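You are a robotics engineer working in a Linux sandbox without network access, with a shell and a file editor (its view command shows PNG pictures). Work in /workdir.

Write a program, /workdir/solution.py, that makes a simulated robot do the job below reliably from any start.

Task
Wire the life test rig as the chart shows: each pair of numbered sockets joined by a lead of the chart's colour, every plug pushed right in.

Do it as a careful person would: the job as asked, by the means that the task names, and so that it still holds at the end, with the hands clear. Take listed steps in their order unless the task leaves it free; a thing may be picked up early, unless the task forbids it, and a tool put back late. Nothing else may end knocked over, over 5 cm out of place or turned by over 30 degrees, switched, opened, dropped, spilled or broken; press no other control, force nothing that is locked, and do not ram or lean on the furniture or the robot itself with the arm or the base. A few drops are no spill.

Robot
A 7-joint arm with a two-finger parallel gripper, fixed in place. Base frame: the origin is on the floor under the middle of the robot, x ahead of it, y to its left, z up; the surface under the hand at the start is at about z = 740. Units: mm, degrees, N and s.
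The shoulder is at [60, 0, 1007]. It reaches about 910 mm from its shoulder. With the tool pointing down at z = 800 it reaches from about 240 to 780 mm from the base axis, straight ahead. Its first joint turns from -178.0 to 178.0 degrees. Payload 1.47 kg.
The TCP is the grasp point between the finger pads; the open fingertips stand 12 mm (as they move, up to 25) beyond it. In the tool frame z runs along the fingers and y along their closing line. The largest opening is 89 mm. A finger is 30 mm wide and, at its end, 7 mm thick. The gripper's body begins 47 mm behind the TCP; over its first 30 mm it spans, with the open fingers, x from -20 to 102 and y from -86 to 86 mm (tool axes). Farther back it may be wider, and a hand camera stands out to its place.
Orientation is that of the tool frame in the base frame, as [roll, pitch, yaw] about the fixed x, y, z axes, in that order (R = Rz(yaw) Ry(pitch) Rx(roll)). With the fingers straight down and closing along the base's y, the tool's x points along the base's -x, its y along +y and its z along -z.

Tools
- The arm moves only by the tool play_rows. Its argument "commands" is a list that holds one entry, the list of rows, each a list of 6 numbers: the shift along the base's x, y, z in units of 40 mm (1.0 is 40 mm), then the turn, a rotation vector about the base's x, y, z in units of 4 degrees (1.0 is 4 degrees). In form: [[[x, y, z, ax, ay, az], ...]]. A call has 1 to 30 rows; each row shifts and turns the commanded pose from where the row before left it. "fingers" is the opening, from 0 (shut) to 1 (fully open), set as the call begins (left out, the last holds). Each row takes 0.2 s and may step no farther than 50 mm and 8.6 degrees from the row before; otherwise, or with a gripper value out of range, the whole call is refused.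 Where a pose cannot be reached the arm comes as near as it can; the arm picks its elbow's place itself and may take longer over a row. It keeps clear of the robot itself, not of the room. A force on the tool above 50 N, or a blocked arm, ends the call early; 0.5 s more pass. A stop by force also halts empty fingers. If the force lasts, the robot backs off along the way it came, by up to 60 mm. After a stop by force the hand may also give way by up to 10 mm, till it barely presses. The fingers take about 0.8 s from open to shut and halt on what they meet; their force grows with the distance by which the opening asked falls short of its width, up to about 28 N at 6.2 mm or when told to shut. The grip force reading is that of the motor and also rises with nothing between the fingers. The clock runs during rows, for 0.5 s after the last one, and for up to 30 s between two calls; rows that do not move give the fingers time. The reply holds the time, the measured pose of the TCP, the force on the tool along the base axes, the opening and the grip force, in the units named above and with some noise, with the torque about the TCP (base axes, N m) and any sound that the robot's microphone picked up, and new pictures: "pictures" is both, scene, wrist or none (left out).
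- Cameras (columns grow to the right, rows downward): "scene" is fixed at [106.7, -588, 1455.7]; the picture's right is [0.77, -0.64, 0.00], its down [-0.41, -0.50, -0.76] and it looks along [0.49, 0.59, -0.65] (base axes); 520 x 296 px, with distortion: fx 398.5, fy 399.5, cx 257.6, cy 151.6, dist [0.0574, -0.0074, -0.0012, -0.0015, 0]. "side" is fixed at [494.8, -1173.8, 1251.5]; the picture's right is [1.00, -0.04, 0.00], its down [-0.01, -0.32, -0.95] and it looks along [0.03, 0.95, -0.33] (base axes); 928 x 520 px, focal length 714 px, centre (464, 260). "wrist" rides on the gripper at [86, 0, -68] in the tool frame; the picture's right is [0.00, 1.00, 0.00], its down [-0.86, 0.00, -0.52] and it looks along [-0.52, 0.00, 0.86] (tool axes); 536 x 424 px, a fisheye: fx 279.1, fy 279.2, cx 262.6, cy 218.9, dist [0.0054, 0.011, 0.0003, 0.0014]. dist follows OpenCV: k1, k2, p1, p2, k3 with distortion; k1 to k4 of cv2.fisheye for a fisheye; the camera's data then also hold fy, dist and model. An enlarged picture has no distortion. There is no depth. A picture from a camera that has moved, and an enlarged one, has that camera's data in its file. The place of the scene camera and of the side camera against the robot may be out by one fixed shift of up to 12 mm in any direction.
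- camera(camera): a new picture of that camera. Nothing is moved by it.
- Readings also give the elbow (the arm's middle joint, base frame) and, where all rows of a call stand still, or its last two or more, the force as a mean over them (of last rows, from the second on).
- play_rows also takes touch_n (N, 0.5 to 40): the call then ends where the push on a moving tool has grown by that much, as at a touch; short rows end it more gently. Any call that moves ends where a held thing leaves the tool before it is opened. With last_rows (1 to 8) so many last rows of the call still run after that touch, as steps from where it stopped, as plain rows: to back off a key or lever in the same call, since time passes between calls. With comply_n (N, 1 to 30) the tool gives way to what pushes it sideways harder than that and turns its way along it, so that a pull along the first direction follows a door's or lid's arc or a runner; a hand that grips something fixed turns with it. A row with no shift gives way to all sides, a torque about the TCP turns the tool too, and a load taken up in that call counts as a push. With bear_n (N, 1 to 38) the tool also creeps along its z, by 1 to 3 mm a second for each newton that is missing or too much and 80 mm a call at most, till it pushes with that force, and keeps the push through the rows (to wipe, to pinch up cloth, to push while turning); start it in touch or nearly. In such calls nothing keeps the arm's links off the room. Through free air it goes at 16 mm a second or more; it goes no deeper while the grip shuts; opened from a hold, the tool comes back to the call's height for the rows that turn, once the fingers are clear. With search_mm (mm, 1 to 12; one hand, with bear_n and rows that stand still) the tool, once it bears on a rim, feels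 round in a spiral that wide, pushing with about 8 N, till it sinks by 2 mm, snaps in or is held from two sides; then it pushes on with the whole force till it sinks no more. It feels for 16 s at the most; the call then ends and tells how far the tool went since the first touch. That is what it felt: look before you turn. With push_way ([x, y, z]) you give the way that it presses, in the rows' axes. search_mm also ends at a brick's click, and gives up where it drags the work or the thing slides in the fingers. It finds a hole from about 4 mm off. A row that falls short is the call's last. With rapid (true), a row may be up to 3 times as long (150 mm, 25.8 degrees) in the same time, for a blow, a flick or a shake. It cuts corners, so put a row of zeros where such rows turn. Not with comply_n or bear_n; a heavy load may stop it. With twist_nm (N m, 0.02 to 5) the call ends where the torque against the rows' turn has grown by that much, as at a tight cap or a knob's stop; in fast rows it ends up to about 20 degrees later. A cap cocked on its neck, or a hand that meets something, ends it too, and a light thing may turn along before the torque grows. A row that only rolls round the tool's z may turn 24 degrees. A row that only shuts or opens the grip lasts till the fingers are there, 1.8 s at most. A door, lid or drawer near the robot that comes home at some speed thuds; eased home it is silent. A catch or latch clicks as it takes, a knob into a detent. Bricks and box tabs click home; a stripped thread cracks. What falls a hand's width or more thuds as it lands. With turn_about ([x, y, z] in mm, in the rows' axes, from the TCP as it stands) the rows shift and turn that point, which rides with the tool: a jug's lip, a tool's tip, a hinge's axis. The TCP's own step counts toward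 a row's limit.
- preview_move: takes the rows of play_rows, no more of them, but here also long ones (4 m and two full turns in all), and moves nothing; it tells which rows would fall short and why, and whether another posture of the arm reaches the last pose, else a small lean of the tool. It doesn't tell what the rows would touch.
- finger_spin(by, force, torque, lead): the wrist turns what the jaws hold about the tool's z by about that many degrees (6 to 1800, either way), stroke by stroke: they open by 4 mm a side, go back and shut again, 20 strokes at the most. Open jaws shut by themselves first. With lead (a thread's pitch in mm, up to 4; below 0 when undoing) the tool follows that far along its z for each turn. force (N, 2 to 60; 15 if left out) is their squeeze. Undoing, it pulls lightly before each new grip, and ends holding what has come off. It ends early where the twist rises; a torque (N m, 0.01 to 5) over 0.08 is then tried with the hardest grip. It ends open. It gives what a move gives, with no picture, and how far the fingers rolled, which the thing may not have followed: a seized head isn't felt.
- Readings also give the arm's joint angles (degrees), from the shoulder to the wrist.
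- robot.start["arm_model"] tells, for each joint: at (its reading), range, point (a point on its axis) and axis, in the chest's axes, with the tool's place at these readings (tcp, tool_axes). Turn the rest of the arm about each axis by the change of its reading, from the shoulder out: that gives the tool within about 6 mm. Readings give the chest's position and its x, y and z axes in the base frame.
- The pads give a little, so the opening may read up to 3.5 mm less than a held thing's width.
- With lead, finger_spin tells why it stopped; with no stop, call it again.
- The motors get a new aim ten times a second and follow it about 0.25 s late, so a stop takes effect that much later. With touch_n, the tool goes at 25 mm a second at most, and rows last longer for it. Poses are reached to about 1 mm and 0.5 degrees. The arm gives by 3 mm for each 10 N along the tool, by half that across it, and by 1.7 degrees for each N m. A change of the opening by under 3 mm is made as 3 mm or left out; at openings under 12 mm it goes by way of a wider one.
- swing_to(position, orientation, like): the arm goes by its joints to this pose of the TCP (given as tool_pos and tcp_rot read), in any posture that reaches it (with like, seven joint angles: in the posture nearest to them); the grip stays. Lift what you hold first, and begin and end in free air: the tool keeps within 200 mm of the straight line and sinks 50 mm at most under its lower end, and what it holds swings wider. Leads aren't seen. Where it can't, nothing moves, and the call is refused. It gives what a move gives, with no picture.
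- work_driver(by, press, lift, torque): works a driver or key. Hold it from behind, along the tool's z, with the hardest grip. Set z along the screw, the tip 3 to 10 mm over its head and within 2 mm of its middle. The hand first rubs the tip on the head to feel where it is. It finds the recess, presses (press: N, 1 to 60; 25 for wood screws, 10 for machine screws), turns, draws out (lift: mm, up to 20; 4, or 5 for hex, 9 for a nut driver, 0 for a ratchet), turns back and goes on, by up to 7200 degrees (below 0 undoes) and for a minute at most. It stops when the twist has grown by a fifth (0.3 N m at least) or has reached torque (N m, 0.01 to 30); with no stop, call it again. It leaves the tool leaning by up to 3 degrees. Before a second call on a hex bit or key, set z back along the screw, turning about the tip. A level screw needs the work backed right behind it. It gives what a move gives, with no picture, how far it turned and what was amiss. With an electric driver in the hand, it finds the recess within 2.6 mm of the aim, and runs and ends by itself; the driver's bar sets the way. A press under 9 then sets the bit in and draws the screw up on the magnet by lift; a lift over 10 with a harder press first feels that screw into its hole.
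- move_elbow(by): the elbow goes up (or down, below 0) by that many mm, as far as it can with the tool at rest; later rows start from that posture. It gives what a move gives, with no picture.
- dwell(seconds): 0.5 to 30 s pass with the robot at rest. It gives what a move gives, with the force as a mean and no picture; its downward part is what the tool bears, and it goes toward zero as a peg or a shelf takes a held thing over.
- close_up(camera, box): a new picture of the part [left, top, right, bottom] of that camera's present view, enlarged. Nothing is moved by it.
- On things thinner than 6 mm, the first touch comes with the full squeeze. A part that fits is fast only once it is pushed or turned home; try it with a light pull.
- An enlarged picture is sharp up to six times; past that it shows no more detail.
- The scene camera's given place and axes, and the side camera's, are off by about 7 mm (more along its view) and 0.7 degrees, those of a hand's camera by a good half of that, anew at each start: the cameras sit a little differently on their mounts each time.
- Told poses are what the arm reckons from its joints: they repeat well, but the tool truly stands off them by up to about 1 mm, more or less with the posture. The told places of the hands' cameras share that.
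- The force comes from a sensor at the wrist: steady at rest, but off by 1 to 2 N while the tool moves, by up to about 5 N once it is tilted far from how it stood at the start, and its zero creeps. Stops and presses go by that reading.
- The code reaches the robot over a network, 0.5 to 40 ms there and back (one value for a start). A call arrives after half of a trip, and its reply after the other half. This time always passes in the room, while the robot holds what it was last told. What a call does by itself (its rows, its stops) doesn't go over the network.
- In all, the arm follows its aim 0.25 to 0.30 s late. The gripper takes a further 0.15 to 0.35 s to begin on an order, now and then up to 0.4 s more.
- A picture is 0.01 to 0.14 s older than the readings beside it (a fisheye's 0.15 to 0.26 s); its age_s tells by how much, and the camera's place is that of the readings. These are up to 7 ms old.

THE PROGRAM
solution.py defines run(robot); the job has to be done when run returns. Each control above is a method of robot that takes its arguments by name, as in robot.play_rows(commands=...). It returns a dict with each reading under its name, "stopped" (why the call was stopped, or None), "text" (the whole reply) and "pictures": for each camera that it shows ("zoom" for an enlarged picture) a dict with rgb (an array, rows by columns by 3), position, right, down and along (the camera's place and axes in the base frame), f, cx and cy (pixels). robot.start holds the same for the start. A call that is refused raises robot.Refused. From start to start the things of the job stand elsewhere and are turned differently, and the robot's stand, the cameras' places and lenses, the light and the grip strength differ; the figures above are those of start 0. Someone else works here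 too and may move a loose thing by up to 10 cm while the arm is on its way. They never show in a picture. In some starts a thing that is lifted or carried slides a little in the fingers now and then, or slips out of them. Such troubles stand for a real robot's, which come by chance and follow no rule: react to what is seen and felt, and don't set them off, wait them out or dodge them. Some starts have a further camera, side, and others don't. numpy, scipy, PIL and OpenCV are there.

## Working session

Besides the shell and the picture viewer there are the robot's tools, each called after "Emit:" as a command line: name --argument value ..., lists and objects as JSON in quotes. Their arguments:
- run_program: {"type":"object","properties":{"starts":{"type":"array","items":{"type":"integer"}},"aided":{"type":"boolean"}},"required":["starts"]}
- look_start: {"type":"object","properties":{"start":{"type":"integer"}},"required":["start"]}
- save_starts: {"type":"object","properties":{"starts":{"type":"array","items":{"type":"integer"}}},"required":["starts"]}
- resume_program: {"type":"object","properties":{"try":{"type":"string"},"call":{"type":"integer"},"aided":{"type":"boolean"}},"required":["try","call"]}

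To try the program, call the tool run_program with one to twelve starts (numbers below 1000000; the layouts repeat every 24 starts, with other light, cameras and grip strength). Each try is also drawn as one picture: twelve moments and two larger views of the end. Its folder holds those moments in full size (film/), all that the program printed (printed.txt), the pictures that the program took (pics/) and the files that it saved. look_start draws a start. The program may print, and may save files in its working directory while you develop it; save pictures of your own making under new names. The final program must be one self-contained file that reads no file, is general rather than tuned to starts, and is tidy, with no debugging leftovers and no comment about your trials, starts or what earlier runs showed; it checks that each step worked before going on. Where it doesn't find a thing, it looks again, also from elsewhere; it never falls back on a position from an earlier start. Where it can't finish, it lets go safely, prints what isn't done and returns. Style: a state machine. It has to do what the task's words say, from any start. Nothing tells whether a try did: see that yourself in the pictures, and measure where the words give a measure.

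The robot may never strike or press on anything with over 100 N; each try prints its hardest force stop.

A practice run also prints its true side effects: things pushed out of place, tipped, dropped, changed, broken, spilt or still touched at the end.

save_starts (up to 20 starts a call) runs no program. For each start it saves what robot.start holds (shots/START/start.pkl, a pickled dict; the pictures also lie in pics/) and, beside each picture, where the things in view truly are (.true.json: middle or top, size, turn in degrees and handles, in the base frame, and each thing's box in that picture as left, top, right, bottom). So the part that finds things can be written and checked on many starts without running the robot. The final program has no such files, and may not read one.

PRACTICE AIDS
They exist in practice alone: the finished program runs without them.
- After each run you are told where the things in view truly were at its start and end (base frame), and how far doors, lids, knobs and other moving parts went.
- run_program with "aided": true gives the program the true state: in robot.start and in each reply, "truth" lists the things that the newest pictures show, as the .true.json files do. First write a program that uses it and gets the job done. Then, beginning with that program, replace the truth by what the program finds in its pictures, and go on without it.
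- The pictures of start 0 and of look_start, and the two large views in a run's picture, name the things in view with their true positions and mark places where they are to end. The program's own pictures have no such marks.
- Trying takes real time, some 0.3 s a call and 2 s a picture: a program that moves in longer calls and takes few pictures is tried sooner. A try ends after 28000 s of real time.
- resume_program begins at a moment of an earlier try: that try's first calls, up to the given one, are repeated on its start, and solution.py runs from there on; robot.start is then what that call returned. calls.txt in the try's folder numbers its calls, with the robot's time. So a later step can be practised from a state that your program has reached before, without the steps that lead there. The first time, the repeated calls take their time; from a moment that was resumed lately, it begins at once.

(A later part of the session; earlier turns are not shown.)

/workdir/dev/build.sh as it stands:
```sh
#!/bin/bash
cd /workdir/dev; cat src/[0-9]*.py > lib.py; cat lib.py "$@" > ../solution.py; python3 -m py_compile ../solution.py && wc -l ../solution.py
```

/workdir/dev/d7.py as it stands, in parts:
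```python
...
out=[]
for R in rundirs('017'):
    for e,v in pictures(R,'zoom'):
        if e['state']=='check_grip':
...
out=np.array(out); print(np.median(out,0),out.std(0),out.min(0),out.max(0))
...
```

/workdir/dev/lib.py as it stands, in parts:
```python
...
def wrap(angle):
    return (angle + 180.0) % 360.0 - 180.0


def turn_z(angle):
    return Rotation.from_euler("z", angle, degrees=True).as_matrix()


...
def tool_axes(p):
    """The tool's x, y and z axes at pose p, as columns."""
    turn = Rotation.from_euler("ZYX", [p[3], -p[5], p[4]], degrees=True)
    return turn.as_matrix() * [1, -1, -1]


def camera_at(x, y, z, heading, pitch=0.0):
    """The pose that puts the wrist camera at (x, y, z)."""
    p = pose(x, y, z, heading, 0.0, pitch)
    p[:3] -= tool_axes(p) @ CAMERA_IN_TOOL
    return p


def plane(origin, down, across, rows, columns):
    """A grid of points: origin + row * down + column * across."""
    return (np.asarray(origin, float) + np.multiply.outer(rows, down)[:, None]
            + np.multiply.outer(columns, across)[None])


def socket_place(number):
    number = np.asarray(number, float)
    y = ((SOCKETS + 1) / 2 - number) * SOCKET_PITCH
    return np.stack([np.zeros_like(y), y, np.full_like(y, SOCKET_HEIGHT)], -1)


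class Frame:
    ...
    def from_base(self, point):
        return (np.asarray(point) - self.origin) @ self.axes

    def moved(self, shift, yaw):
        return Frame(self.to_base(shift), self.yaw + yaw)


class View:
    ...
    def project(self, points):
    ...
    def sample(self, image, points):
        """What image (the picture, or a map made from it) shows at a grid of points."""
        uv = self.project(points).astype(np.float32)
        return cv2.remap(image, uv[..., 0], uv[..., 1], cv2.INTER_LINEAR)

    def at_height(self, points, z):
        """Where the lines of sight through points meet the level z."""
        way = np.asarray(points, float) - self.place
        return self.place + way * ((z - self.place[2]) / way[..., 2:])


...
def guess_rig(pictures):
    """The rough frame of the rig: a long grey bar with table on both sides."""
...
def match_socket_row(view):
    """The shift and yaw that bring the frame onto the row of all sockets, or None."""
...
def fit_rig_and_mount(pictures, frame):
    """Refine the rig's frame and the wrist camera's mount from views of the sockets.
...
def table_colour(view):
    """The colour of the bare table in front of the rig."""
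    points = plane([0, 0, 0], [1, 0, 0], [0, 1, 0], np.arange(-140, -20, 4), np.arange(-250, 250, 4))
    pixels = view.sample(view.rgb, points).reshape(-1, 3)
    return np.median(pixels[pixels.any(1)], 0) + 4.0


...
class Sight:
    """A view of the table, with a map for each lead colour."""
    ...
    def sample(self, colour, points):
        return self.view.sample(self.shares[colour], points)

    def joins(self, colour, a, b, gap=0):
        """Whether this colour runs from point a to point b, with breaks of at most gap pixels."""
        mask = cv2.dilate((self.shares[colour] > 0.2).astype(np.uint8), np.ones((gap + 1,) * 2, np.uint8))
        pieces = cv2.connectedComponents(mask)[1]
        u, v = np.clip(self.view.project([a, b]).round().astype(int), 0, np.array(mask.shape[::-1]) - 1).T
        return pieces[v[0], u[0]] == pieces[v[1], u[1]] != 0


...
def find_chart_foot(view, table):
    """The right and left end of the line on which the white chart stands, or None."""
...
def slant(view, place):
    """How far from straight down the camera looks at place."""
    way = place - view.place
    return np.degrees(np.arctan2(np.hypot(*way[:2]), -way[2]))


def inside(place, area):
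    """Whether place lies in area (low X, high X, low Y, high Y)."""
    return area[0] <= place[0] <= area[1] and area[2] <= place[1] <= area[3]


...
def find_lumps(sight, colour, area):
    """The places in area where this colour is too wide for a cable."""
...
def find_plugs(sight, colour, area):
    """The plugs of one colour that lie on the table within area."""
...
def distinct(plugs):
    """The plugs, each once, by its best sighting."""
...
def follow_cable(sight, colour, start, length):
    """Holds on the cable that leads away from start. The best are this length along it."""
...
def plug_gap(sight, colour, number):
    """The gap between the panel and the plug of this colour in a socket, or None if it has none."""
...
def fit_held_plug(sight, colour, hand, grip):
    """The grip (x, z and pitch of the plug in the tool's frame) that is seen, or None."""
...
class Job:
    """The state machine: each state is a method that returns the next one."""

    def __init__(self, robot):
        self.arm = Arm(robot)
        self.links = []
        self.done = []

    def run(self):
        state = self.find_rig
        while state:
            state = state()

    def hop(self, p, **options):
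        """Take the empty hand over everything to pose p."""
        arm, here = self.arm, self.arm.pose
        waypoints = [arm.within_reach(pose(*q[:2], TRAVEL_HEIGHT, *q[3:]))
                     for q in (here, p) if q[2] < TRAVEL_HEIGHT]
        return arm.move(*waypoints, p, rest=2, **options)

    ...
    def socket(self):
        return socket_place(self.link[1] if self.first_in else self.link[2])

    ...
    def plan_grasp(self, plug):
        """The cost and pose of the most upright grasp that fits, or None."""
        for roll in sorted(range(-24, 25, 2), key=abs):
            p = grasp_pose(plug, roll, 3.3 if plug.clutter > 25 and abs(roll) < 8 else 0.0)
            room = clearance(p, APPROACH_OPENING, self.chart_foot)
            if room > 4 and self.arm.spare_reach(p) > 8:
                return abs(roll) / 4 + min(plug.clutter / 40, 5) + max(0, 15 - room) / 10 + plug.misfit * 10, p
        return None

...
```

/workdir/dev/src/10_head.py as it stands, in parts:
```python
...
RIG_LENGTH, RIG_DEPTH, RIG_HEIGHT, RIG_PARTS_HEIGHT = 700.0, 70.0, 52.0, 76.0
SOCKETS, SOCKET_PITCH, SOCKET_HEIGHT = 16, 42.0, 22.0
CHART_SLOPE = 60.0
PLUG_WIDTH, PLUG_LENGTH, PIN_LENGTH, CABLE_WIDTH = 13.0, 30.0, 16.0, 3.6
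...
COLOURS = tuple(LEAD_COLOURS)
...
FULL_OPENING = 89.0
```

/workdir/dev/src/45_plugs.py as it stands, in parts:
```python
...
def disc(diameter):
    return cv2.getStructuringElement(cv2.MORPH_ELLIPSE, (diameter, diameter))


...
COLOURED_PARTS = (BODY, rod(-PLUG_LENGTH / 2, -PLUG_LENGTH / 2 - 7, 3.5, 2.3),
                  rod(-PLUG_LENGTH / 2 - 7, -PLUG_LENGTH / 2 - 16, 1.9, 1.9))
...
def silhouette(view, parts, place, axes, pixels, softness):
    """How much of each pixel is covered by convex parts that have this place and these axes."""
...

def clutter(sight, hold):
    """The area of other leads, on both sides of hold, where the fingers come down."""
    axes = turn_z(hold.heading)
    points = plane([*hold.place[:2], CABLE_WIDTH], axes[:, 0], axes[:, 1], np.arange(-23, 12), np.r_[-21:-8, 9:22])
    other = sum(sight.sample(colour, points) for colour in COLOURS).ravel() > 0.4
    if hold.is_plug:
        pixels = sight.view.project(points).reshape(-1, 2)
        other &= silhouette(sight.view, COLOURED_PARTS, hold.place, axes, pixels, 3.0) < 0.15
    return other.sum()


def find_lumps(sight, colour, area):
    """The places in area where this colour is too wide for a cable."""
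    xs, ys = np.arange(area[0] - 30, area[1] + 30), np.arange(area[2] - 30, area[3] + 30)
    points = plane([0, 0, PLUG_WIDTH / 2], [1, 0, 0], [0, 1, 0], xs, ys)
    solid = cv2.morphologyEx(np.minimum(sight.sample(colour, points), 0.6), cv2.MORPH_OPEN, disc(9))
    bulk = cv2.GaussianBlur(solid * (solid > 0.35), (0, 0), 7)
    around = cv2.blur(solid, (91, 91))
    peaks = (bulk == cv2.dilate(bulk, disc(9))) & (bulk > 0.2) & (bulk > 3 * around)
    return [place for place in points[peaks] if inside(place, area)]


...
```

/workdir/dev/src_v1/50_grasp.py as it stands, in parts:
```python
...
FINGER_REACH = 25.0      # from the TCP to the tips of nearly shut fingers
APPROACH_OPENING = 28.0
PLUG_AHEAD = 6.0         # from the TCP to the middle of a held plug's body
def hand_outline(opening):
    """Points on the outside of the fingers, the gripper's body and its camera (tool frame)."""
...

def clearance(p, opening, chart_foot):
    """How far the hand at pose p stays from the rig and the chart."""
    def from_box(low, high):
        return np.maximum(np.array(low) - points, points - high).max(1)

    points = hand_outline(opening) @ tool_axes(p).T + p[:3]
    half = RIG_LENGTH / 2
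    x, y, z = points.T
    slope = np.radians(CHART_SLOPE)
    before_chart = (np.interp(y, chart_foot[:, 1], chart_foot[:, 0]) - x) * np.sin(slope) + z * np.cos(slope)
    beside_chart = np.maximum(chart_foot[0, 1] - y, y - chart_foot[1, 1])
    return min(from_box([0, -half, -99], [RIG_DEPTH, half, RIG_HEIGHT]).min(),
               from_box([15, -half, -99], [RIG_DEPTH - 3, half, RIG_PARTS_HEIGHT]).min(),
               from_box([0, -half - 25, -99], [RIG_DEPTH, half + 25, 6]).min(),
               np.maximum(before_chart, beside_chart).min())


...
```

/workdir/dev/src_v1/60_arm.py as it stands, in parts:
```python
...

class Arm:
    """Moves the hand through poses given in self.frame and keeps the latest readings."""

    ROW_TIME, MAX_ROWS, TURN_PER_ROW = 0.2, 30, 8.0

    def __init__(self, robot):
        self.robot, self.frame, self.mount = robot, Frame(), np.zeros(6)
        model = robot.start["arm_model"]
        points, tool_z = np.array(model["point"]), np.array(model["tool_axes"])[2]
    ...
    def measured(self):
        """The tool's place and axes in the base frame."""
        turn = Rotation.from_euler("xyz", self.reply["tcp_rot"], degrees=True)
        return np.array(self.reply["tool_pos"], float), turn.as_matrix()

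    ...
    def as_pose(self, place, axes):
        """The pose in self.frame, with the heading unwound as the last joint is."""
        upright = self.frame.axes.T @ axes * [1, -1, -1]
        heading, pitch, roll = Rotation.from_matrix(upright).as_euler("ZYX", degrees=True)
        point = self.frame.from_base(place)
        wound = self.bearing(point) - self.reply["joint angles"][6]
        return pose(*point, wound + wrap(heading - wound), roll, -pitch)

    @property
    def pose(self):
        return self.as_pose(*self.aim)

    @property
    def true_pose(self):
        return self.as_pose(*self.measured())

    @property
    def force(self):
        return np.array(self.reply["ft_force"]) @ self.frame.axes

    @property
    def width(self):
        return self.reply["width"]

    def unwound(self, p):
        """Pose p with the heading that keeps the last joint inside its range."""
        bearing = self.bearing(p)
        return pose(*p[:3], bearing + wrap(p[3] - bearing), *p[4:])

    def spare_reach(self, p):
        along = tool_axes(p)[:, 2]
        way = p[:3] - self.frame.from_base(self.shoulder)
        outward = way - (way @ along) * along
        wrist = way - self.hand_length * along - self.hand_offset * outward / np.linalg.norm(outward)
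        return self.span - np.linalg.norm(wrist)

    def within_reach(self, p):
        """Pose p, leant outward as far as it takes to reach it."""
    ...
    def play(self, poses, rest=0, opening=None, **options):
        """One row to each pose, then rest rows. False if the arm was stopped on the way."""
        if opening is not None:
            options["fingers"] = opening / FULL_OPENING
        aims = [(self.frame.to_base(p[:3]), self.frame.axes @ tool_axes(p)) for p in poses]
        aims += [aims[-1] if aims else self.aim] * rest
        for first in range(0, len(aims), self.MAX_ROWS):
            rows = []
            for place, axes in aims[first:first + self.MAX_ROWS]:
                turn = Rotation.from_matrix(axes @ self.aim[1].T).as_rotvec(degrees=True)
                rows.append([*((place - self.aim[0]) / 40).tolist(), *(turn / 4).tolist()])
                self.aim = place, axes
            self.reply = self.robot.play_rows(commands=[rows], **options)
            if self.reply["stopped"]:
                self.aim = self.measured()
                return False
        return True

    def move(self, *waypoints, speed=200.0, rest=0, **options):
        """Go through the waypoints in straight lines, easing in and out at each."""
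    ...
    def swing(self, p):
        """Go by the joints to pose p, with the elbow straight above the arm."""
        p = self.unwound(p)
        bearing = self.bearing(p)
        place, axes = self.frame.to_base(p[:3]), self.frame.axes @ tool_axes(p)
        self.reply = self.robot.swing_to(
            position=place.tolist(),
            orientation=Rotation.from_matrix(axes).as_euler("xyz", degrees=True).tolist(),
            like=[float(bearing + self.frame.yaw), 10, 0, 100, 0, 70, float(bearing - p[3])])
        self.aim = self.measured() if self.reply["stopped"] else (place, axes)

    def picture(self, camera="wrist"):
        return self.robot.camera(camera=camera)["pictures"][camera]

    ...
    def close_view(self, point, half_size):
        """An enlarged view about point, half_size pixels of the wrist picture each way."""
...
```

```bash
cd /workdir/dev; python3 - <<'E'
s=open('src/50_grasp.py').read()
s=s[:s.index('def clearance')]
s=s.replace('APPROACH_OPENING = 28.0','APPROACH_OPENING = 23.0')
s+='''def clearance(p, chart_foot, taken):
    """How far the hand at pose p stays from the rig, the plugs in the taken sockets and the chart."""
    points = hand_outline(APPROACH_OPENING) @ tool_axes(p).T + p[:3]
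    half = RIG_LENGTH / 2
    boxes = [([0, -half, -99], [RIG_DEPTH, half, RIG_HEIGHT]),
             ([15, -half, -99], [RIG_DEPTH - 3, half, RIG_PARTS_HEIGHT]),
             ([0, -half - 25, -99], [RIG_DEPTH, half + 25, 6])]
    boxes += [(place - [PLUG_LENGTH + 7, 14, 99], place + [0, 14, 10]) for place in map(socket_place, taken)]
    x, y, z = points.T
    slope = np.radians(CHART_SLOPE)
    before_chart = (np.interp(y, chart_foot[:, 1], chart_foot[:, 0]) - x) * np.sin(slope) + z * np.cos(slope)
    beside_chart = np.maximum(chart_foot[0, 1] - y, y - chart_foot[1, 1])
    return min(np.maximum(before_chart, beside_chart).min(),
               *(np.maximum(low - points, points - high).max(1).min() for low, high in boxes))


def grasp_pose(hold, roll):
    """The pose that takes hold with its heading toward the camera's side of the hand.

    Beside a plug, the fingertips stay above any cable that lies there."""
    p = pose(*hold.place, hold.heading, roll)
    axes = tool_axes(p)
    lowest = CABLE_WIDTH + 0.7 if hold.is_plug and hold.clutter > 20 and abs(roll) < 8 else 0.8
    tips = lowest + (APPROACH_OPENING / 2 + 7) * abs(np.sin(np.radians(roll)))
    p[:3] -= axes @ [PLUG_AHEAD, 0, FINGER_REACH - (hold.place[2] - tips) / -axes[2, 2]]
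    return p


def pin_in_tool(grip):
    """Where the tip of a held plug is in the tool's frame."""
    reach, pitch = PLUG_LENGTH / 2 + PIN_LENGTH, np.radians(grip[2])
    return np.array([grip[0] + reach * np.cos(pitch), 0, grip[1] - reach * np.sin(pitch)])


'''
open('src/50_grasp.py','w').write(s)

s=open('src/60_arm.py').read()
s=s.replace('''class Arm:''','''class Setback(Exception):
    """A step didn't go as it should."""


class Arm:''')
s=s.replace('''    def unwound(self, p):''','''    @property
    def grips_plug(self):
        return abs(self.width - PLUG_WIDTH) < 2.5 and self.reply["grip_force"] > 10

    @property
    def heard_snap(self):
        return "snap" in (self.reply.get("heard") or "")

    def unwound(self, p):''')
s=s.replace('''        """One row to each pose, then rest rows. False if the arm was stopped on the way."""''','''        """One row to each pose, then rest rows. False if a touch that was asked for ended them."""''')
s=s.replace('''            if self.reply["stopped"]:
                self.aim = self.measured()
                return False
        return True
''','''            if self.reply["stopped"] and options.keys() & {"touch_n", "bear_n"}:
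                self.aim = self.measured()
                return False
            self.check_arrival()
        return True

    def check_arrival(self):
        if self.reply["stopped"] or np.linalg.norm(self.measured()[0] - self.aim[0]) > 30:
            self.aim = self.measured()
            raise Setback(self.reply["stopped"] or "the arm fell short")
''')
s=s.replace('''        self.aim = self.measured() if self.reply["stopped"] else (place, axes)
''','''        self.aim = place, axes
        self.check_arrival()

    def raise_elbow(self):
        """Rows let the elbow drift sideways; bring it back before a joint reaches its end."""
        if abs(self.reply["joint angles"][2]) > 10:
            self.swing(self.pose)
''')
s=s.replace('''            for place, axes in aims[first:first + self.MAX_ROWS]:
                turn = Rotation.from_matrix(axes @ self.aim[1].T).as_rotvec(degrees=True)
                rows.append([*((place - self.aim[0]) / 40).tolist(), *(turn / 4).tolist()])
                self.aim = place, axes
            self.reply = self.robot.play_rows(commands=[rows], **options)
''','''            for place, axes in aims[first:first + self.MAX_ROWS]:
                turn = Rotation.from_matrix(axes @ aim[1].T).as_rotvec(degrees=True)
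                rows.append([*((place - aim[0]) / 40).tolist(), *(turn / 4).tolist()])
                aim = place, axes
            self.reply = self.robot.play_rows(commands=[rows], **options)
            self.aim = aim
''').replace("            rows = []\n","            rows, aim = [], self.aim\n")
open('src/60_arm.py','w').write(s)
E
cat > src/70_job.py <<'E'
# ---------------------------------------------------------------- the job

TRAVEL_HEIGHT = 135.0    # the empty hand clears the rig
HANG_HEIGHT = 430.0      # a lead hanging from the hand clears the rig
LAY_LINE = -85.0         # where a lead's free end is laid down before the panel
BEHIND_RIG = (RIG_DEPTH + 5, 450, -600, 600)
BEFORE_RIG = (-280, -8, -520, 560)
ON_TABLE = (-200, 400, -520, 520)
SETBACKS_ALLOWED = 10    # for each link, and for getting ready


class Job:
    """The state machine: each state is a method that returns the next one.

    A lead is taken by one plug, lifted over the rig and laid out along the panel on the way
    to its first socket; then its other plug is picked off the table. A lead that offers no
    plug to take is first laid out by its cable."""

    def __init__(self, robot):
        self.arm = Arm(robot)
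        self.links = []        # (colour, lower socket, higher socket), from right to left
        self.link = None       # the one in hand
        self.taken = set()     # sockets that have their plug
        self.home = set()      # those whose plug is right in
        self.misses = []       # places where a grasp has failed
        self.setbacks = Counter()

    def run(self):
        state = self.find_rig
        while state:
            try:
                state = state()
            except (Setback, self.arm.robot.Refused) as setback:
                print(f"{state.__name__}: {setback}")
                self.setbacks[self.link] += 1
                state = self.recover if self.setbacks[self.link] < 2 * SETBACKS_ALLOWED else None
        self.report()

    # ------------------------------------------------------------ helpers

    def hop(self, p, **options):
        """Take the empty hand over everything to pose p."""
        arm = self.arm
        waypoints = [arm.within_reach(pose(*q[:2], TRAVEL_HEIGHT, *q[3:]))
                     for q in (arm.pose, p) if q[2] < TRAVEL_HEIGHT]
        arm.move(*waypoints, p, rest=2, **options)

    def look_from(self, p, opening=FULL_OPENING):
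        self.hop(self.arm.within_reach(p), opening=opening)
        return Sight(self.arm.view(), self.table)

    def look_before_rig(self, y):
        sight = self.look_from(camera_at(-20 - self.sidestep, y + self.sidestep, 300, 0))
        self.arm.raise_elbow()
        return sight

    def look_behind_rig(self, y):
        return self.look_from(camera_at(190 - self.sidestep, y + self.sidestep, 300, 0, 16))

    @property
    def sidestep(self):
        """After a setback, things are looked at from a little elsewhere."""
        return (0, 25, -15, 40)[self.setbacks[self.link] % 4]

    def anchor(self, link):
        """The place of the link's plug that is in, if just one is."""
        numbers = self.taken.intersection(link[1:])
        return socket_place(numbers.pop()) - [PLUG_LENGTH / 2, 0, 0] if len(numbers) == 1 else None

    def plan_grasp(self, hold):
        """The cost and pose of the most upright grasp that fits, or None."""
        misses = sum(np.linalg.norm(place - hold.place) < 10 for place in self.misses)
        if misses > 1 or hold.clutter > 170:
            return None
        for roll in sorted(range(-24, 25, 2) if hold.is_plug else range(-4, 5, 2), key=abs):
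            p = grasp_pose(hold, roll)
            room = clearance(p, self.chart_foot, self.taken)
            if room > 4 and self.arm.spare_reach(p) > 8:
                return hold.doubt + abs(roll) / 4 + hold.clutter / 30 + max(0, 15 - room) / 10 + 4 * misses, p
        return None

    def best_of(self, holds):
        """The hold that is easiest to take, or None."""
        plans = [(plan[0], i) for i, hold in enumerate(holds) if (plan := self.plan_grasp(hold))]
        return holds[min(plans)[1]] if plans else None

    def in_socket(self, sight, place):
        """Whether what seems to lie at place is a plug in a socket."""
        seen = sight.view.at_height(place, SOCKET_HEIGHT)
        return seen[0] > -PLUG_LENGTH - 10 and any(abs(seen[1] - socket_place(n)[1]) < 12 for n in self.taken)

    def loose(self, sight, colour, place):
        """Whether what lies at place is neither in a socket nor joined to one."""
        anchors = [self.anchor(link) for link in self.links if link[0] == colour]
        return not (place[0] < RIG_DEPTH and self.in_socket(sight, place)
                    or any(sight.joins(colour, anchor, place, 6) for anchor in anchors if anchor is not None))

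    # ------------------------------------------------------------ getting ready

    def find_rig(self):
        arm, pictures = self.arm, self.arm.robot.start["pictures"]
        arm.frame = guess_rig([arm.picture("scene"), arm.picture()] if self.setbacks[None]
                              else [pictures["scene"], pictures["wrist"]])
        shoulder = arm.frame.from_base(arm.shoulder)
        self.side = 1 if shoulder[1] < 0 else -1
        aside = 0.3 * (-84 - shoulder[0]) + self.sidestep
        arm.swing(camera_at(-170 - self.sidestep, shoulder[1] + self.side * aside, 320, 180))
        arm.play([], rest=2, opening=FULL_OPENING)
        match = match_socket_row(arm.view())
        if match is None:
            raise Setback("the row of sockets isn't seen")
        arm.frame = arm.frame.moved(*match)
        self.table = table_colour(arm.view())
        return self.calibrate

    def calibrate(self):
        arm, pictures = self.arm, []
        for y, heading in ((230, 160), (300, 90), (-120, 90), (120, -90), (-300, -90), (-230, -160)):
            arm.move(camera_at(-125, self.side * y + self.sidestep, 190, self.side * heading), rest=2)
            pictures.append(arm.picture())
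        fit = fit_rig_and_mount(pictures, arm.frame)
        if fit is None:
            raise Setback("the views of the sockets don't agree")
        arm.frame, arm.mount = fit
        return self.touch_table

    def touch_table(self):
        arm = self.arm
        spot = pose(LAY_LINE, -self.side * 120 + self.sidestep, FINGER_REACH, -self.side * 90)
        arm.move(spot + pose(0, 0, 14), rest=1, opening=PLUG_WIDTH)
        if arm.move(spot - pose(0, 0, 14), speed=6, touch_n=3) or arm.true_pose[2] > FINGER_REACH + 10:
            raise Setback("the table isn't felt")
        arm.frame = arm.frame.moved([0, 0, arm.true_pose[2] - FINGER_REACH - 0.2], 0)
        arm.move(spot + pose(0, 0, 150), opening=FULL_OPENING)
        return self.read_chart

    def read_chart(self):
        arm, readings = self.arm, []
        for x, y, z in ((20, 0, 300), (50, 30, 280), (0, -50, 330), (70, -30, 300), (20, 60, 260)):
            arm.move(camera_at(x, y + self.sidestep, z, -self.side * 160, -30), rest=2)
            view = arm.view()
            foot = find_chart_foot(view, self.table)
            links = None if foot is None else read_chart(view, foot, self.table)
            if links and set(links) in readings:
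                arm.swing(camera_at(-20, -self.side * 170, 300, 0))
                self.chart_foot, self.links = foot, sorted(links, key=lambda link: -link[2])
                return self.survey
            readings.append(set(links or ()))
        raise Setback("the chart can't be read")

    # ------------------------------------------------------------ choosing what to take

    def survey(self):
        """Look over the sockets and check the plugs that are in."""
        self.sides = (1, -1) if self.arm.pose[1] > 0 else (-1, 1)
        self.sights = [self.look_before_rig(170 * side) for side in self.sides]
        for link in self.links:
            for number in self.taken.intersection(link[1:]):
                sight = min(self.sights, key=lambda sight: slant(sight.view, socket_place(number)))
                gap = plug_gap(sight, link[0], number)
                if (gap is None or gap > 2 or number not in self.home) and self.setbacks[link] < SETBACKS_ALLOWED:
                    self.link, self.socket = link, number
                    return self.inspect_plug
        return self.choose_link

    def choose_link(self):
        todo = [link for link in self.links
                if not self.taken.issuperset(link[1:]) and self.setbacks[link] < SETBACKS_ALLOWED]
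        if not todo:
            return self.park
        for self.link in todo:
            if self.anchor(self.link) is not None:
                return self.find_second_plug
        self.link = todo[0]
        behind = [self.look_behind_rig(-200 * side) for side in self.sides]
        self.sights = [(sight, BEFORE_RIG) for sight in self.sights] + [(sight, BEHIND_RIG) for sight in behind]
        first_links = {link[0]: link for link in reversed(todo)}
        choices = []
        for colour, link in first_links.items():
            plugs = distinct([plug for sight, area in self.sights for plug in find_plugs(sight, colour, area)
                              if self.loose(sight, colour, plug.place)])
            turn = self.links.index(link) - self.links.index(todo[0])
            for plug in plugs:
                if plan := self.plan_grasp(plug):
                    choices.append(((plug.place[0] > 0, turn > 1, not plug.on_top, turn, plan[0]), link, plug))
        rank, link, self.hold = min(choices, key=lambda choice: choice[0], default=((True, True), None, None))
        if rank[0] and (rank[1] or rank[2] and link != todo[0]):
            return self.find_cable
        self.link, self.socket = link, link[2]
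        return self.look_closely

    def find_second_plug(self):
        colour, anchor = self.link[0], self.anchor(self.link)
        (self.socket,) = set(self.link[1:]) - self.taken
        self.sights = []
        for look, aside, area in ((self.look_before_rig, 150, BEFORE_RIG), (self.look_before_rig, -80, BEFORE_RIG),
                                  (self.look_behind_rig, 0, BEHIND_RIG)):
            sight = look(anchor[1] + aside)
            self.sights.append((sight, area))
            self.hold = self.best_of([plug for plug in find_plugs(sight, colour, area) if plug.place[0] < 0
                                      and not self.in_socket(sight, plug.place)
                                      and sight.joins(colour, anchor, plug.place, 6)])
            if self.hold:
                return self.look_closely
        return self.find_cable

    def find_cable(self):
        """No plug can be taken: find a stretch of cable near one."""
        colour, anchor, holds = self.link[0], self.anchor(self.link), []
        for sight, area in self.sights:
            starts = [(place, 50) for place in find_lumps(sight, colour, ON_TABLE)
                      if not (place[0] < 0 and self.in_socket(sight, place))
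                      and self.loose(sight, colour, place) == (anchor is None)]
            if anchor is not None and not starts:
                starts = [(sight.view.at_height(anchor, 0), 200)]
            holds += [hold for start in starts for hold in follow_cable(sight, colour, *start) if inside(hold.place, area)]
        self.hold = self.best_of(holds)
        if self.hold is None:
            raise Setback(f"no {colour} lead is seen that can be taken")
        if anchor is None:
            self.socket = self.link[2]
        return self.look_closely

    def look_closely(self):
        """Find the hold again from just above it; it may have been moved."""
        for _ in range(3):
            before = self.hold
            sight = self.look_from(self.plan_grasp(before)[1] + pose(0, 0, 60), APPROACH_OPENING)
            x, y, _ = before.place
            if before.is_plug:
                holds = find_plugs(sight, before.colour, (x - 15, x + 15, y - 15, y + 15))
            else:
                holds = follow_cable(sight, before.colour, before.place, 0)
                for hold in holds:
                    hold.heading += 180 * (abs(wrap(hold.heading - before.heading)) > 90)
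            self.hold = self.best_of(holds)
            if self.hold is None:
                break
            if np.linalg.norm(self.hold.place - before.place) < 15 and abs(wrap(self.hold.heading - before.heading)) < 25:
                return self.grasp
        self.misses.append(before.place)
        raise Setback(f"the {before.colour} lead can't be taken where it was seen")

    # ------------------------------------------------------------ handling a lead

    def grasp(self):
        arm, hold = self.arm, self.hold
        p = self.plan_grasp(hold)[1]
        self.misses.append(hold.place)
        arm.move(p + pose(0, 0, 22), rest=1)
        arm.move(p, speed=25, rest=1, touch_n=5)
        if arm.true_pose[2] > p[2] + 5:
            raise Setback("something is under the fingers")
        arm.play([], rest=4, opening=0)
        if not (arm.grips_plug if hold.is_plug else arm.width < CABLE_WIDTH + 1):
            arm.play([], rest=3, opening=APPROACH_OPENING)
            raise Setback(f"the fingers didn't close on just the {hold.colour} lead")
        self.grip = np.array([PLUG_AHEAD, (hold.place - arm.true_pose[:3]) @ tool_axes(p)[:, 2], 0.0])
        return self.carry_lead if self.anchor(self.link) is None else self.bring_plug

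    def carry_lead(self):
        """Lift the lead clear, and let its free end down on the table to the left of the socket."""
        arm, here = self.arm, self.arm.pose
        y = min(socket_place(self.socket)[1] + 250, RIG_LENGTH / 2 + 20)
        lift = [arm.within_reach(pose(*here[:2], z, here[3])) for z in (TRAVEL_HEIGHT, HANG_HEIGHT)]
        arm.move(here + pose(0, 0, 30), *lift, speed=130)
        arm.move(arm.within_reach(pose(LAY_LINE, y + 25, HANG_HEIGHT, -90)), speed=130, rest=3)
        arm.move(*(arm.within_reach(pose(LAY_LINE, y + along, z, -90))
                   for along, z in ((25, 335), (-40, 275), (-140, 190), (-230, 110), (-285, 80))), speed=130)
        return self.check_grip if self.hold.is_plug else self.put_down

    def bring_plug(self):
        arm, here = self.arm, self.arm.pose
        arm.move(pose(*here[:2], 80 if here[0] < 0 else TRAVEL_HEIGHT, *here[3:]), speed=120)
        if not self.hold.is_plug:
            return self.put_down
        arm.move(pose(LAY_LINE - 25, (here[1] + socket_place(self.socket)[1]) / 2, 80, arm.unwound(here)[3] / 2), speed=120)
        return self.check_grip

    def put_down(self):
        """Lay what is held on the free table to the left of the link, to be taken anew."""
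        arm, here = self.arm, self.arm.pose
        anchor = self.anchor(self.link)
        y = min(socket_place(self.link[2])[1] + (60 if anchor is None else 180), RIG_LENGTH / 2)
        spot = pose(LAY_LINE - 15, y, FINGER_REACH + 4, -90 if anchor is None else 70)
        self.hold = None
        arm.move(pose(*spot[:2], here[2], spot[3]), spot + pose(0, 0, 25), speed=120)
        arm.move(spot, speed=25, touch_n=3)
        arm.play([], rest=3, opening=APPROACH_OPENING)
        self.setbacks[self.link] += 1
        return self.survey

    def check_grip(self):
        """See how the plug sits in the fingers; it may have slid."""
        arm, colour = self.arm, self.link[0]
        arm.move(pose(-55, socket_place(self.socket)[1], 80), speed=120, rest=2)
        if not arm.grips_plug:
            raise Setback("the plug has left the fingers")
        hand = arm.true_pose
        view = arm.close_view(hand[:3] + tool_axes(hand) @ [PLUG_AHEAD + 6, 0, 20], 75)
        grip = fit_held_plug(Sight(view, self.table), colour, hand, self.grip)
        if grip is None or not (0 < grip[0] < 16 and 10 < grip[1] < 25 and abs(grip[2]) < 12):
            return self.put_down
        self.grip = grip
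        return self.insert

    def pin_depth(self):
        hand = self.arm.true_pose
        return (hand[:3] + tool_axes(hand) @ pin_in_tool(self.grip))[0]

    def insert(self):
        arm = self.arm
        tilt = np.sign(self.grip[2]) * max(abs(self.grip[2]) - 4, 0)
        aligned = pose(*socket_place(self.socket), 0, 0, -tilt)
        aligned[:3] -= tool_axes(aligned) @ pin_in_tool(self.grip)
        for search in (4, 8):
            arm.move(aligned - pose(12, 0, 0), speed=80)
            arm.move(aligned - pose(3, 0, 0), speed=25, rest=1)
            arm.play([], rest=4, bear_n=22, search_mm=search, push_way=arm.frame.axes[:, 0].tolist())
            if arm.heard_snap or self.pin_depth() > PIN_LENGTH / 2 - 1:
                self.taken.add(self.socket)
                if arm.heard_snap:
                    self.home.add(self.socket)
                arm.play([], rest=3, opening=APPROACH_OPENING)
                return self.withdraw if self.socket in self.home else self.push_home
        arm.move(aligned - pose(15, 0, 0), aligned + pose(-25, 0, 40), speed=60)
        return self.put_down

    def behind_plug(self, gap):
        """The pose with the fingers this far behind the shoulders of a plug that is home."""
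        return pose(*socket_place(self.socket)) + pose(-PLUG_LENGTH - 15 - gap, 0, FINGER_REACH - 8)

    def push_home(self):
        """Press on the plug's shoulders, with the fingers loosely round its cable."""
        arm = self.arm
        arm.move(self.behind_plug(16), speed=50)
        arm.play([], rest=3, opening=8)
        arm.move(self.behind_plug(-35), speed=8, touch_n=38)
        if arm.heard_snap:
            self.home.add(self.socket)
        arm.move(self.behind_plug(8), speed=50)
        arm.play([], rest=3, opening=APPROACH_OPENING)
        return self.withdraw

    def withdraw(self):
        self.arm.move(self.arm.pose + pose(-2, 0, 40), speed=100)
        return self.find_second_plug if self.socket in self.home and self.anchor(self.link) is not None else self.survey

    def inspect_plug(self):
        """Look closely at a plug that may not be right in."""
        place = socket_place(self.socket)
        gap = plug_gap(self.look_from(camera_at(-25, place[1] + self.sidestep / 2, 190, 0)), self.link[0], self.socket)
        self.setbacks[self.link] += 1
        self.home.discard(self.socket)
        if gap is None:
            self.taken.discard(self.socket)
        elif gap <= 2:
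            self.home.add(self.socket)
        else:
            self.hop(self.behind_plug(16) + pose(0, 0, 30), opening=APPROACH_OPENING)
            return self.push_home
        return self.survey

    # ------------------------------------------------------------ setbacks and the end

    def recover(self):
        """Free the hand and begin again from what is seen."""
        arm = self.arm
        if arm.grips_plug and self.hold:
            return self.put_down
        arm.play([], rest=3, opening=max(arm.width, APPROACH_OPENING))
        arm.move(arm.within_reach(pose(*arm.pose[:2], max(arm.pose[2], 200), arm.pose[3])), speed=100)
        if self.links:
            return self.survey
        return self.find_rig if self.setbacks[None] < SETBACKS_ALLOWED else None

    def park(self):
        self.hop(pose(-100, 0, 300), opening=FULL_OPENING)
        return None

    def report(self):
        undone = [f"{colour} {a}-{b}" for colour, a, b in self.links if not self.home.issuperset((a, b))]
        if not self.links:
            print("Not done: nothing is wired, as the rig or its chart couldn't be made out.")
        elif undone:
            print("Not done:", ", ".join(undone))
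        else:
            print("All leads are wired as the chart shows.")


def run(robot):
    Job(robot).run()
E
cat > dbg.py <<'E'


# ======== development hooks
import pickle as _pk, time as _tm, functools as _ft
np.set_printoptions(precision=1,suppress=True,linewidth=200,legacy='1.25')
_LOG=[]; _OUT=[]; _SEEN=[]; _print=print
def _say(*a): _OUT.append(' '.join(str(x) for x in a))
def print(*a): _say('!!',*a); _SEEN.append('!')
_KEEP=('table','grip','link','links','chart_foot','taken','home','misses','setbacks','socket','side')
class _Rob:
    def __init__(s,r): s._r=r; s.start=r.start; s.Refused=r.Refused; s.n=0; s.job=None
    def __getattr__(s,k):
        f=getattr(s._r,k)
        def g(**kw):
            r=f(**kw); s.n+=1; j=s.job
            e=dict(n=s.n,call=k,kw=kw,state=getattr(j,'_state',''),reply={a:b for a,b in r.items() if a!='pictures'},
                   pics={c:{a:b for a,b in p.items() if a!='rgb'} for c,p in r.get('pictures',{}).items()},
                   frame=(j.arm.frame.origin,j.arm.frame.yaw),mount=j.arm.mount,hand=j.arm.true_pose,
                   job=_pk.loads(_pk.dumps({a:getattr(j,a,None) for a in _KEEP})),hold=dict(vars(j.hold)) if getattr(j,'hold',None) else None)
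            _LOG.append(e)
            if (r.get('stopped') or r.get('heard')) and e['state']!='touch_table': _say('   #%d'%s.n,(r.get('stopped') or '')[8:70],'|',r.get('heard'),r.get('the tool went since the first touch',''),r.get('ft_force',''))
            return r
        return g
def _spy(name,fmt):
    f=globals()[name]
    def g(*a):
        r=f(*a); t=fmt(a,r)
        if t: _say('  ',t)
        return r
    globals()[name]=g
_spy('fit_held_plug',lambda a,r:f'grip seen {r} exp {a[3]}')
_GAPS=[]
_spy('plug_gap',lambda a,r:_GAPS.append((a[2],r)))
def _wrap(name):
    f=getattr(Job,name)
    @_ft.wraps(f)
    def g(job):
        a=job.arm; rob=a.robot; n=rob.n; job._state=name; x=''; _GAPS.clear(); _SEEN.append(name)
        try: return f(job)
        finally:
            h=getattr(job,'hold',None)
            if name in('choose_link','find_second_plug','look_closely','find_cable') and h:
                pl=job.plan_grasp(h); x=f'{job.link} {"plug" if h.is_plug else "CABLE"} {h.place[:2]} h={h.heading:.0f} d={h.doubt:.1f} clut={h.clutter} top={h.on_top} roll={pl and pl[1][4]}'
            if name=='grasp': x=f'w={a.width} z={a.true_pose[2]:.1f}'
            if name in('insert','push_home'): x=f'{job.socket} depth {job.pin_depth():.1f} pose {a.true_pose[2:]}'
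            if name in('grasp','insert'): x+=f' J {np.round(a.reply["joint angles"]).astype(int)[[0,2,6]]}'
            if _GAPS: x='gaps '+' '.join(f'{k}:{g}' for k,g in sorted(_GAPS,key=lambda t:t[0]))
            if name=='touch_table': x=f'{a.frame.origin} {a.frame.yaw:.2f} {a.mount}'
            _say(f'#{n+1}-{rob.n} t={a.reply["time_s"]:.0f} {name} {x}')
    setattr(Job,name,g)
for _n in 'find_rig calibrate touch_table read_chart survey choose_link find_second_plug find_cable look_closely grasp carry_lead bring_plug put_down check_grip insert push_home withdraw inspect_plug recover park'.split(): _wrap(_n)
def _go(job):
    t0=_tm.time()
    try: job.run()
    finally:
        open('trace.txt','w').write('\n'.join(_OUT)); _pk.dump(_LOG,open('calls.pkl','wb')); c=Counter(_SEEN)
        _print('home',len(job.home),{k:c[k] for k in('find_cable','put_down','push_home','inspect_plug','recover') if c[k]},'real %.0f s'%(_tm.time()-t0))
def run(robot):
    rob=_Rob(robot); job=Job(rob); rob.job=job; _go(job)
E
./build.sh; python3 d7.py | tr -d "'" | tail -18; ./build.sh dbg.py
```

```text
1168 ../solution.py
7_start0 [4.0, 4.5, 5.0, 3.5, 4.0, 4.5, 4.5, 4.5, 4.0, 4.5, 4.5, 4.5, 4.5, 4.5, 4.5, 4.5]
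   [(r, 312, 1, 0), (r, 315, 1, 0), (r, -58, 1, 0), (r, -50, 1, 0), (y, 286, 1, 0), (y, 304, 1, 0), (y, -95, 0, 0), (y, -119, 0, 0), (g, 151, 0, 0), (g, 145, 0, 0), (b, 50, 1, 0), (b, 43, 1, 0)] 1.6
   [(r, -272, 1, 0), (r, -283, 1, 0), (r, -55, 1, 0), (r, -47, 1, 0), (y, -282, 1, 0), (y, -274, 1, 0), (y, -119, 1, 0), (y, -94, 1, 0), (g, 147, 0, 0), (g, 153, 0, 0), (b, 53, 1, 0), (b, 45, 1, 0)] 2.7
7_start4 [None, 4.0, 4.0, None, 3.5, 4.0, 4.0, 4.0, 4.0, 4.0, 4.0, 4.0, 4.0, 4.0, 4.5, 4.5]
   [(r, -248, 0, 0), (r, -111, 1, 0), (r, -269, 0, 0), (r, -97, 1, 0), (y, -264, 1, 15), (y, -263, 1, 0), (y, -80, 0, 0), (y, -75, 0, 0), (g, 22, 0, 0), (g, 32, 0, 0), (b, 117, 0, 72), (b, 101, 0, 25)] 1.5
   [(r, 269, 1, 0), (r, 257, 1, 0), (r, -99, 0, 0), (r, -113, 0, 0), (y, 299, 1, 0), (y, 309, 1, 0), (y, -83, 1, 0), (y, -77, 1, 0), (g, 30, 0, 0), (g, 20, 0, 0), (b, 114, 1, 114), (b, 99, 1, 102)] 2.7
7_start7 [None, 4.5, 4.5, None, 4.0, 4.0, 4.5, 4.5, 4.0, 4.5, 4.5, 4.5, 4.5, 4.5, 4.5, 4.5]
   [(r, 253, 0, 0), (r, 258, 0, 0), (r, -122, 0, 0), (r, -119, 0, 45), (y, 335, 1, 0), (y, -42, 0, 0), (y, -40, 0, 0), (y, 350, 1, 154), (g, 76, 0, 0), (g, 64, 0, 0), (b, 97, 0, 0), (b, 101, 0, 0)] 1.6
   [(r, -119, 1, 18), (r, -290, 1, 0), (r, -117, 0, 74), (r, -274, 1, 0), (y, -267, 1, 0), (y, -245, 1, 0), (y, -40, 0, 0), (y, -39, 0, 0), (g, 66, 0, 0), (g, 76, 0, 0), (b, 101, 0, 0), (b, 98, 0, 0)] 2.8
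_start10 [4.0, 4.5, 4.5, 4.0, 4.0, 4.0, 4.0, 3.5, 4.0, 4.0, 4.0, 4.0, 3.5, 3.5, 3.5, 3.5]
   [(r, -236, 1, 0), (r, -257, 1, 0), (r, -40, 1, 0), (r, -35, 1, 0), (y, -105, 0, 0), (y, -314, 1, 0), (y, -95, 0, 0), (y, -313, 1, 97), (g, 91, 0, 0), (g, 101, 0, 0), (b, 92, 0, 0), (b, 81, 0, 0)] 1.5
   [(r, 277, 1, 0), (r, 301, 1, 0), (r, -36, 1, 0), (r, -43, 1, 0), (y, 281, 1, 0), (y, 289, 1, 0), (y, -108, 0, 0), (y, -96, 0, 0), (g, 99, 1, 0), (g, 89, 1, 0), (b, 89, 1, 0), (b, 78, 1, 0)] 2.6
_start12 [None, None, None, None, None, None, None, 5.0, None, 5.0, 5.0, 5.0, 5.5, 5.5, 5.5, 6.0]
   [(r, -151, 0, 0), (r, -171, 0, 0), (r, -279, 1, 97), (r, -280, 1, 0), (y, -163, 0, 0), (y, -185, 0, 0), (y, -331, 1, 0), (y, -342, 1, 0), (g, -43, 1, 0), (g, -46, 1, 0), (b, -8, 1, 0), (b, 18, 1, 0)] 1.4
   [(r, 228, 0, 1), (r, 247, 0, 0), (r, -170, 0, 0), (y, 247, 0, 60), (y, 252, 0, 0), (g, -46, 1, 0), (g, -43, 1, 0), (b, 17, 1, 0), (b, -9, 1, 0)] 2.4
_start21 [None, 10.0, 9.5, None, 9.5, 10.0, 10.5, 10.0, 10.0, 10.0, 10.0, 10.5, 10.5, 10.5, 10.5, 10.0]
   [(r, -255, 1, 0), (r, -240, 1, 0), (r, -91, 1, 0), (r, -100, 1, 0), (y, -305, 1, 0), (y, -304, 1, 0), (y, -61, 1, 0), (y, -45, 1, 0), (g, -1, 1, 0), (g, 0, 1, 0), (b, 99, 0, 0), (b, 88, 0, 0)] 1.5
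   [(r, 305, 1, 0), (r, 315, 1, 0), (r, -94, 0, 0), (r, -102, 0, 0), (y, 256, 1, 0), (y, 273, 1, 0), (y, -47, 1, 0), (y, -63, 1, 0), (g, -3, 1, 0), (g, -1, 1, 0), (b, 98, 1, 0), (b, 87, 1, 0)] 2.6
1227 ../solution.py
```

```bash
cd /workdir/dev; python3 - <<'E'
s=open('src/45_plugs.py').read()
a=s.index('def clutter'); b=s.index('def find_lumps')
s=s[:a]+'''def clutter(sight, hold):
    """The area of other leads where the fingers come down beside hold; plugs count tenfold."""
    axes, along, across = turn_z(hold.heading), np.arange(-33, 22), np.arange(-31, 32)
    points = plane([*hold.place[:2], CABLE_WIDTH], axes[:, 0], axes[:, 1], along, across)
    other = sum(sight.sample(colour, points) for colour in COLOURS) > 0.4
    if hold.is_plug:
        pixels = sight.view.project(points).reshape(-1, 2)
        other &= silhouette(sight.view, COLOURED_PARTS, hold.place, axes, pixels, 3.0).reshape(other.shape) < 0.15
    weighted = other + 9 * cv2.morphologyEx(other.astype(np.uint8), cv2.MORPH_OPEN, disc(10))
    return int(weighted[10:-10, abs(abs(across) - 14) <= 5].sum())


'''+s[b:]
open('src/45_plugs.py','w').write(s)
s=open('src/70_job.py').read()
s=s.replace("hold.clutter > 170","hold.clutter > 300")
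open('src/70_job.py','w').write(s)
E
./build.sh dbg.py
```

```text
1228 ../solution.py
```

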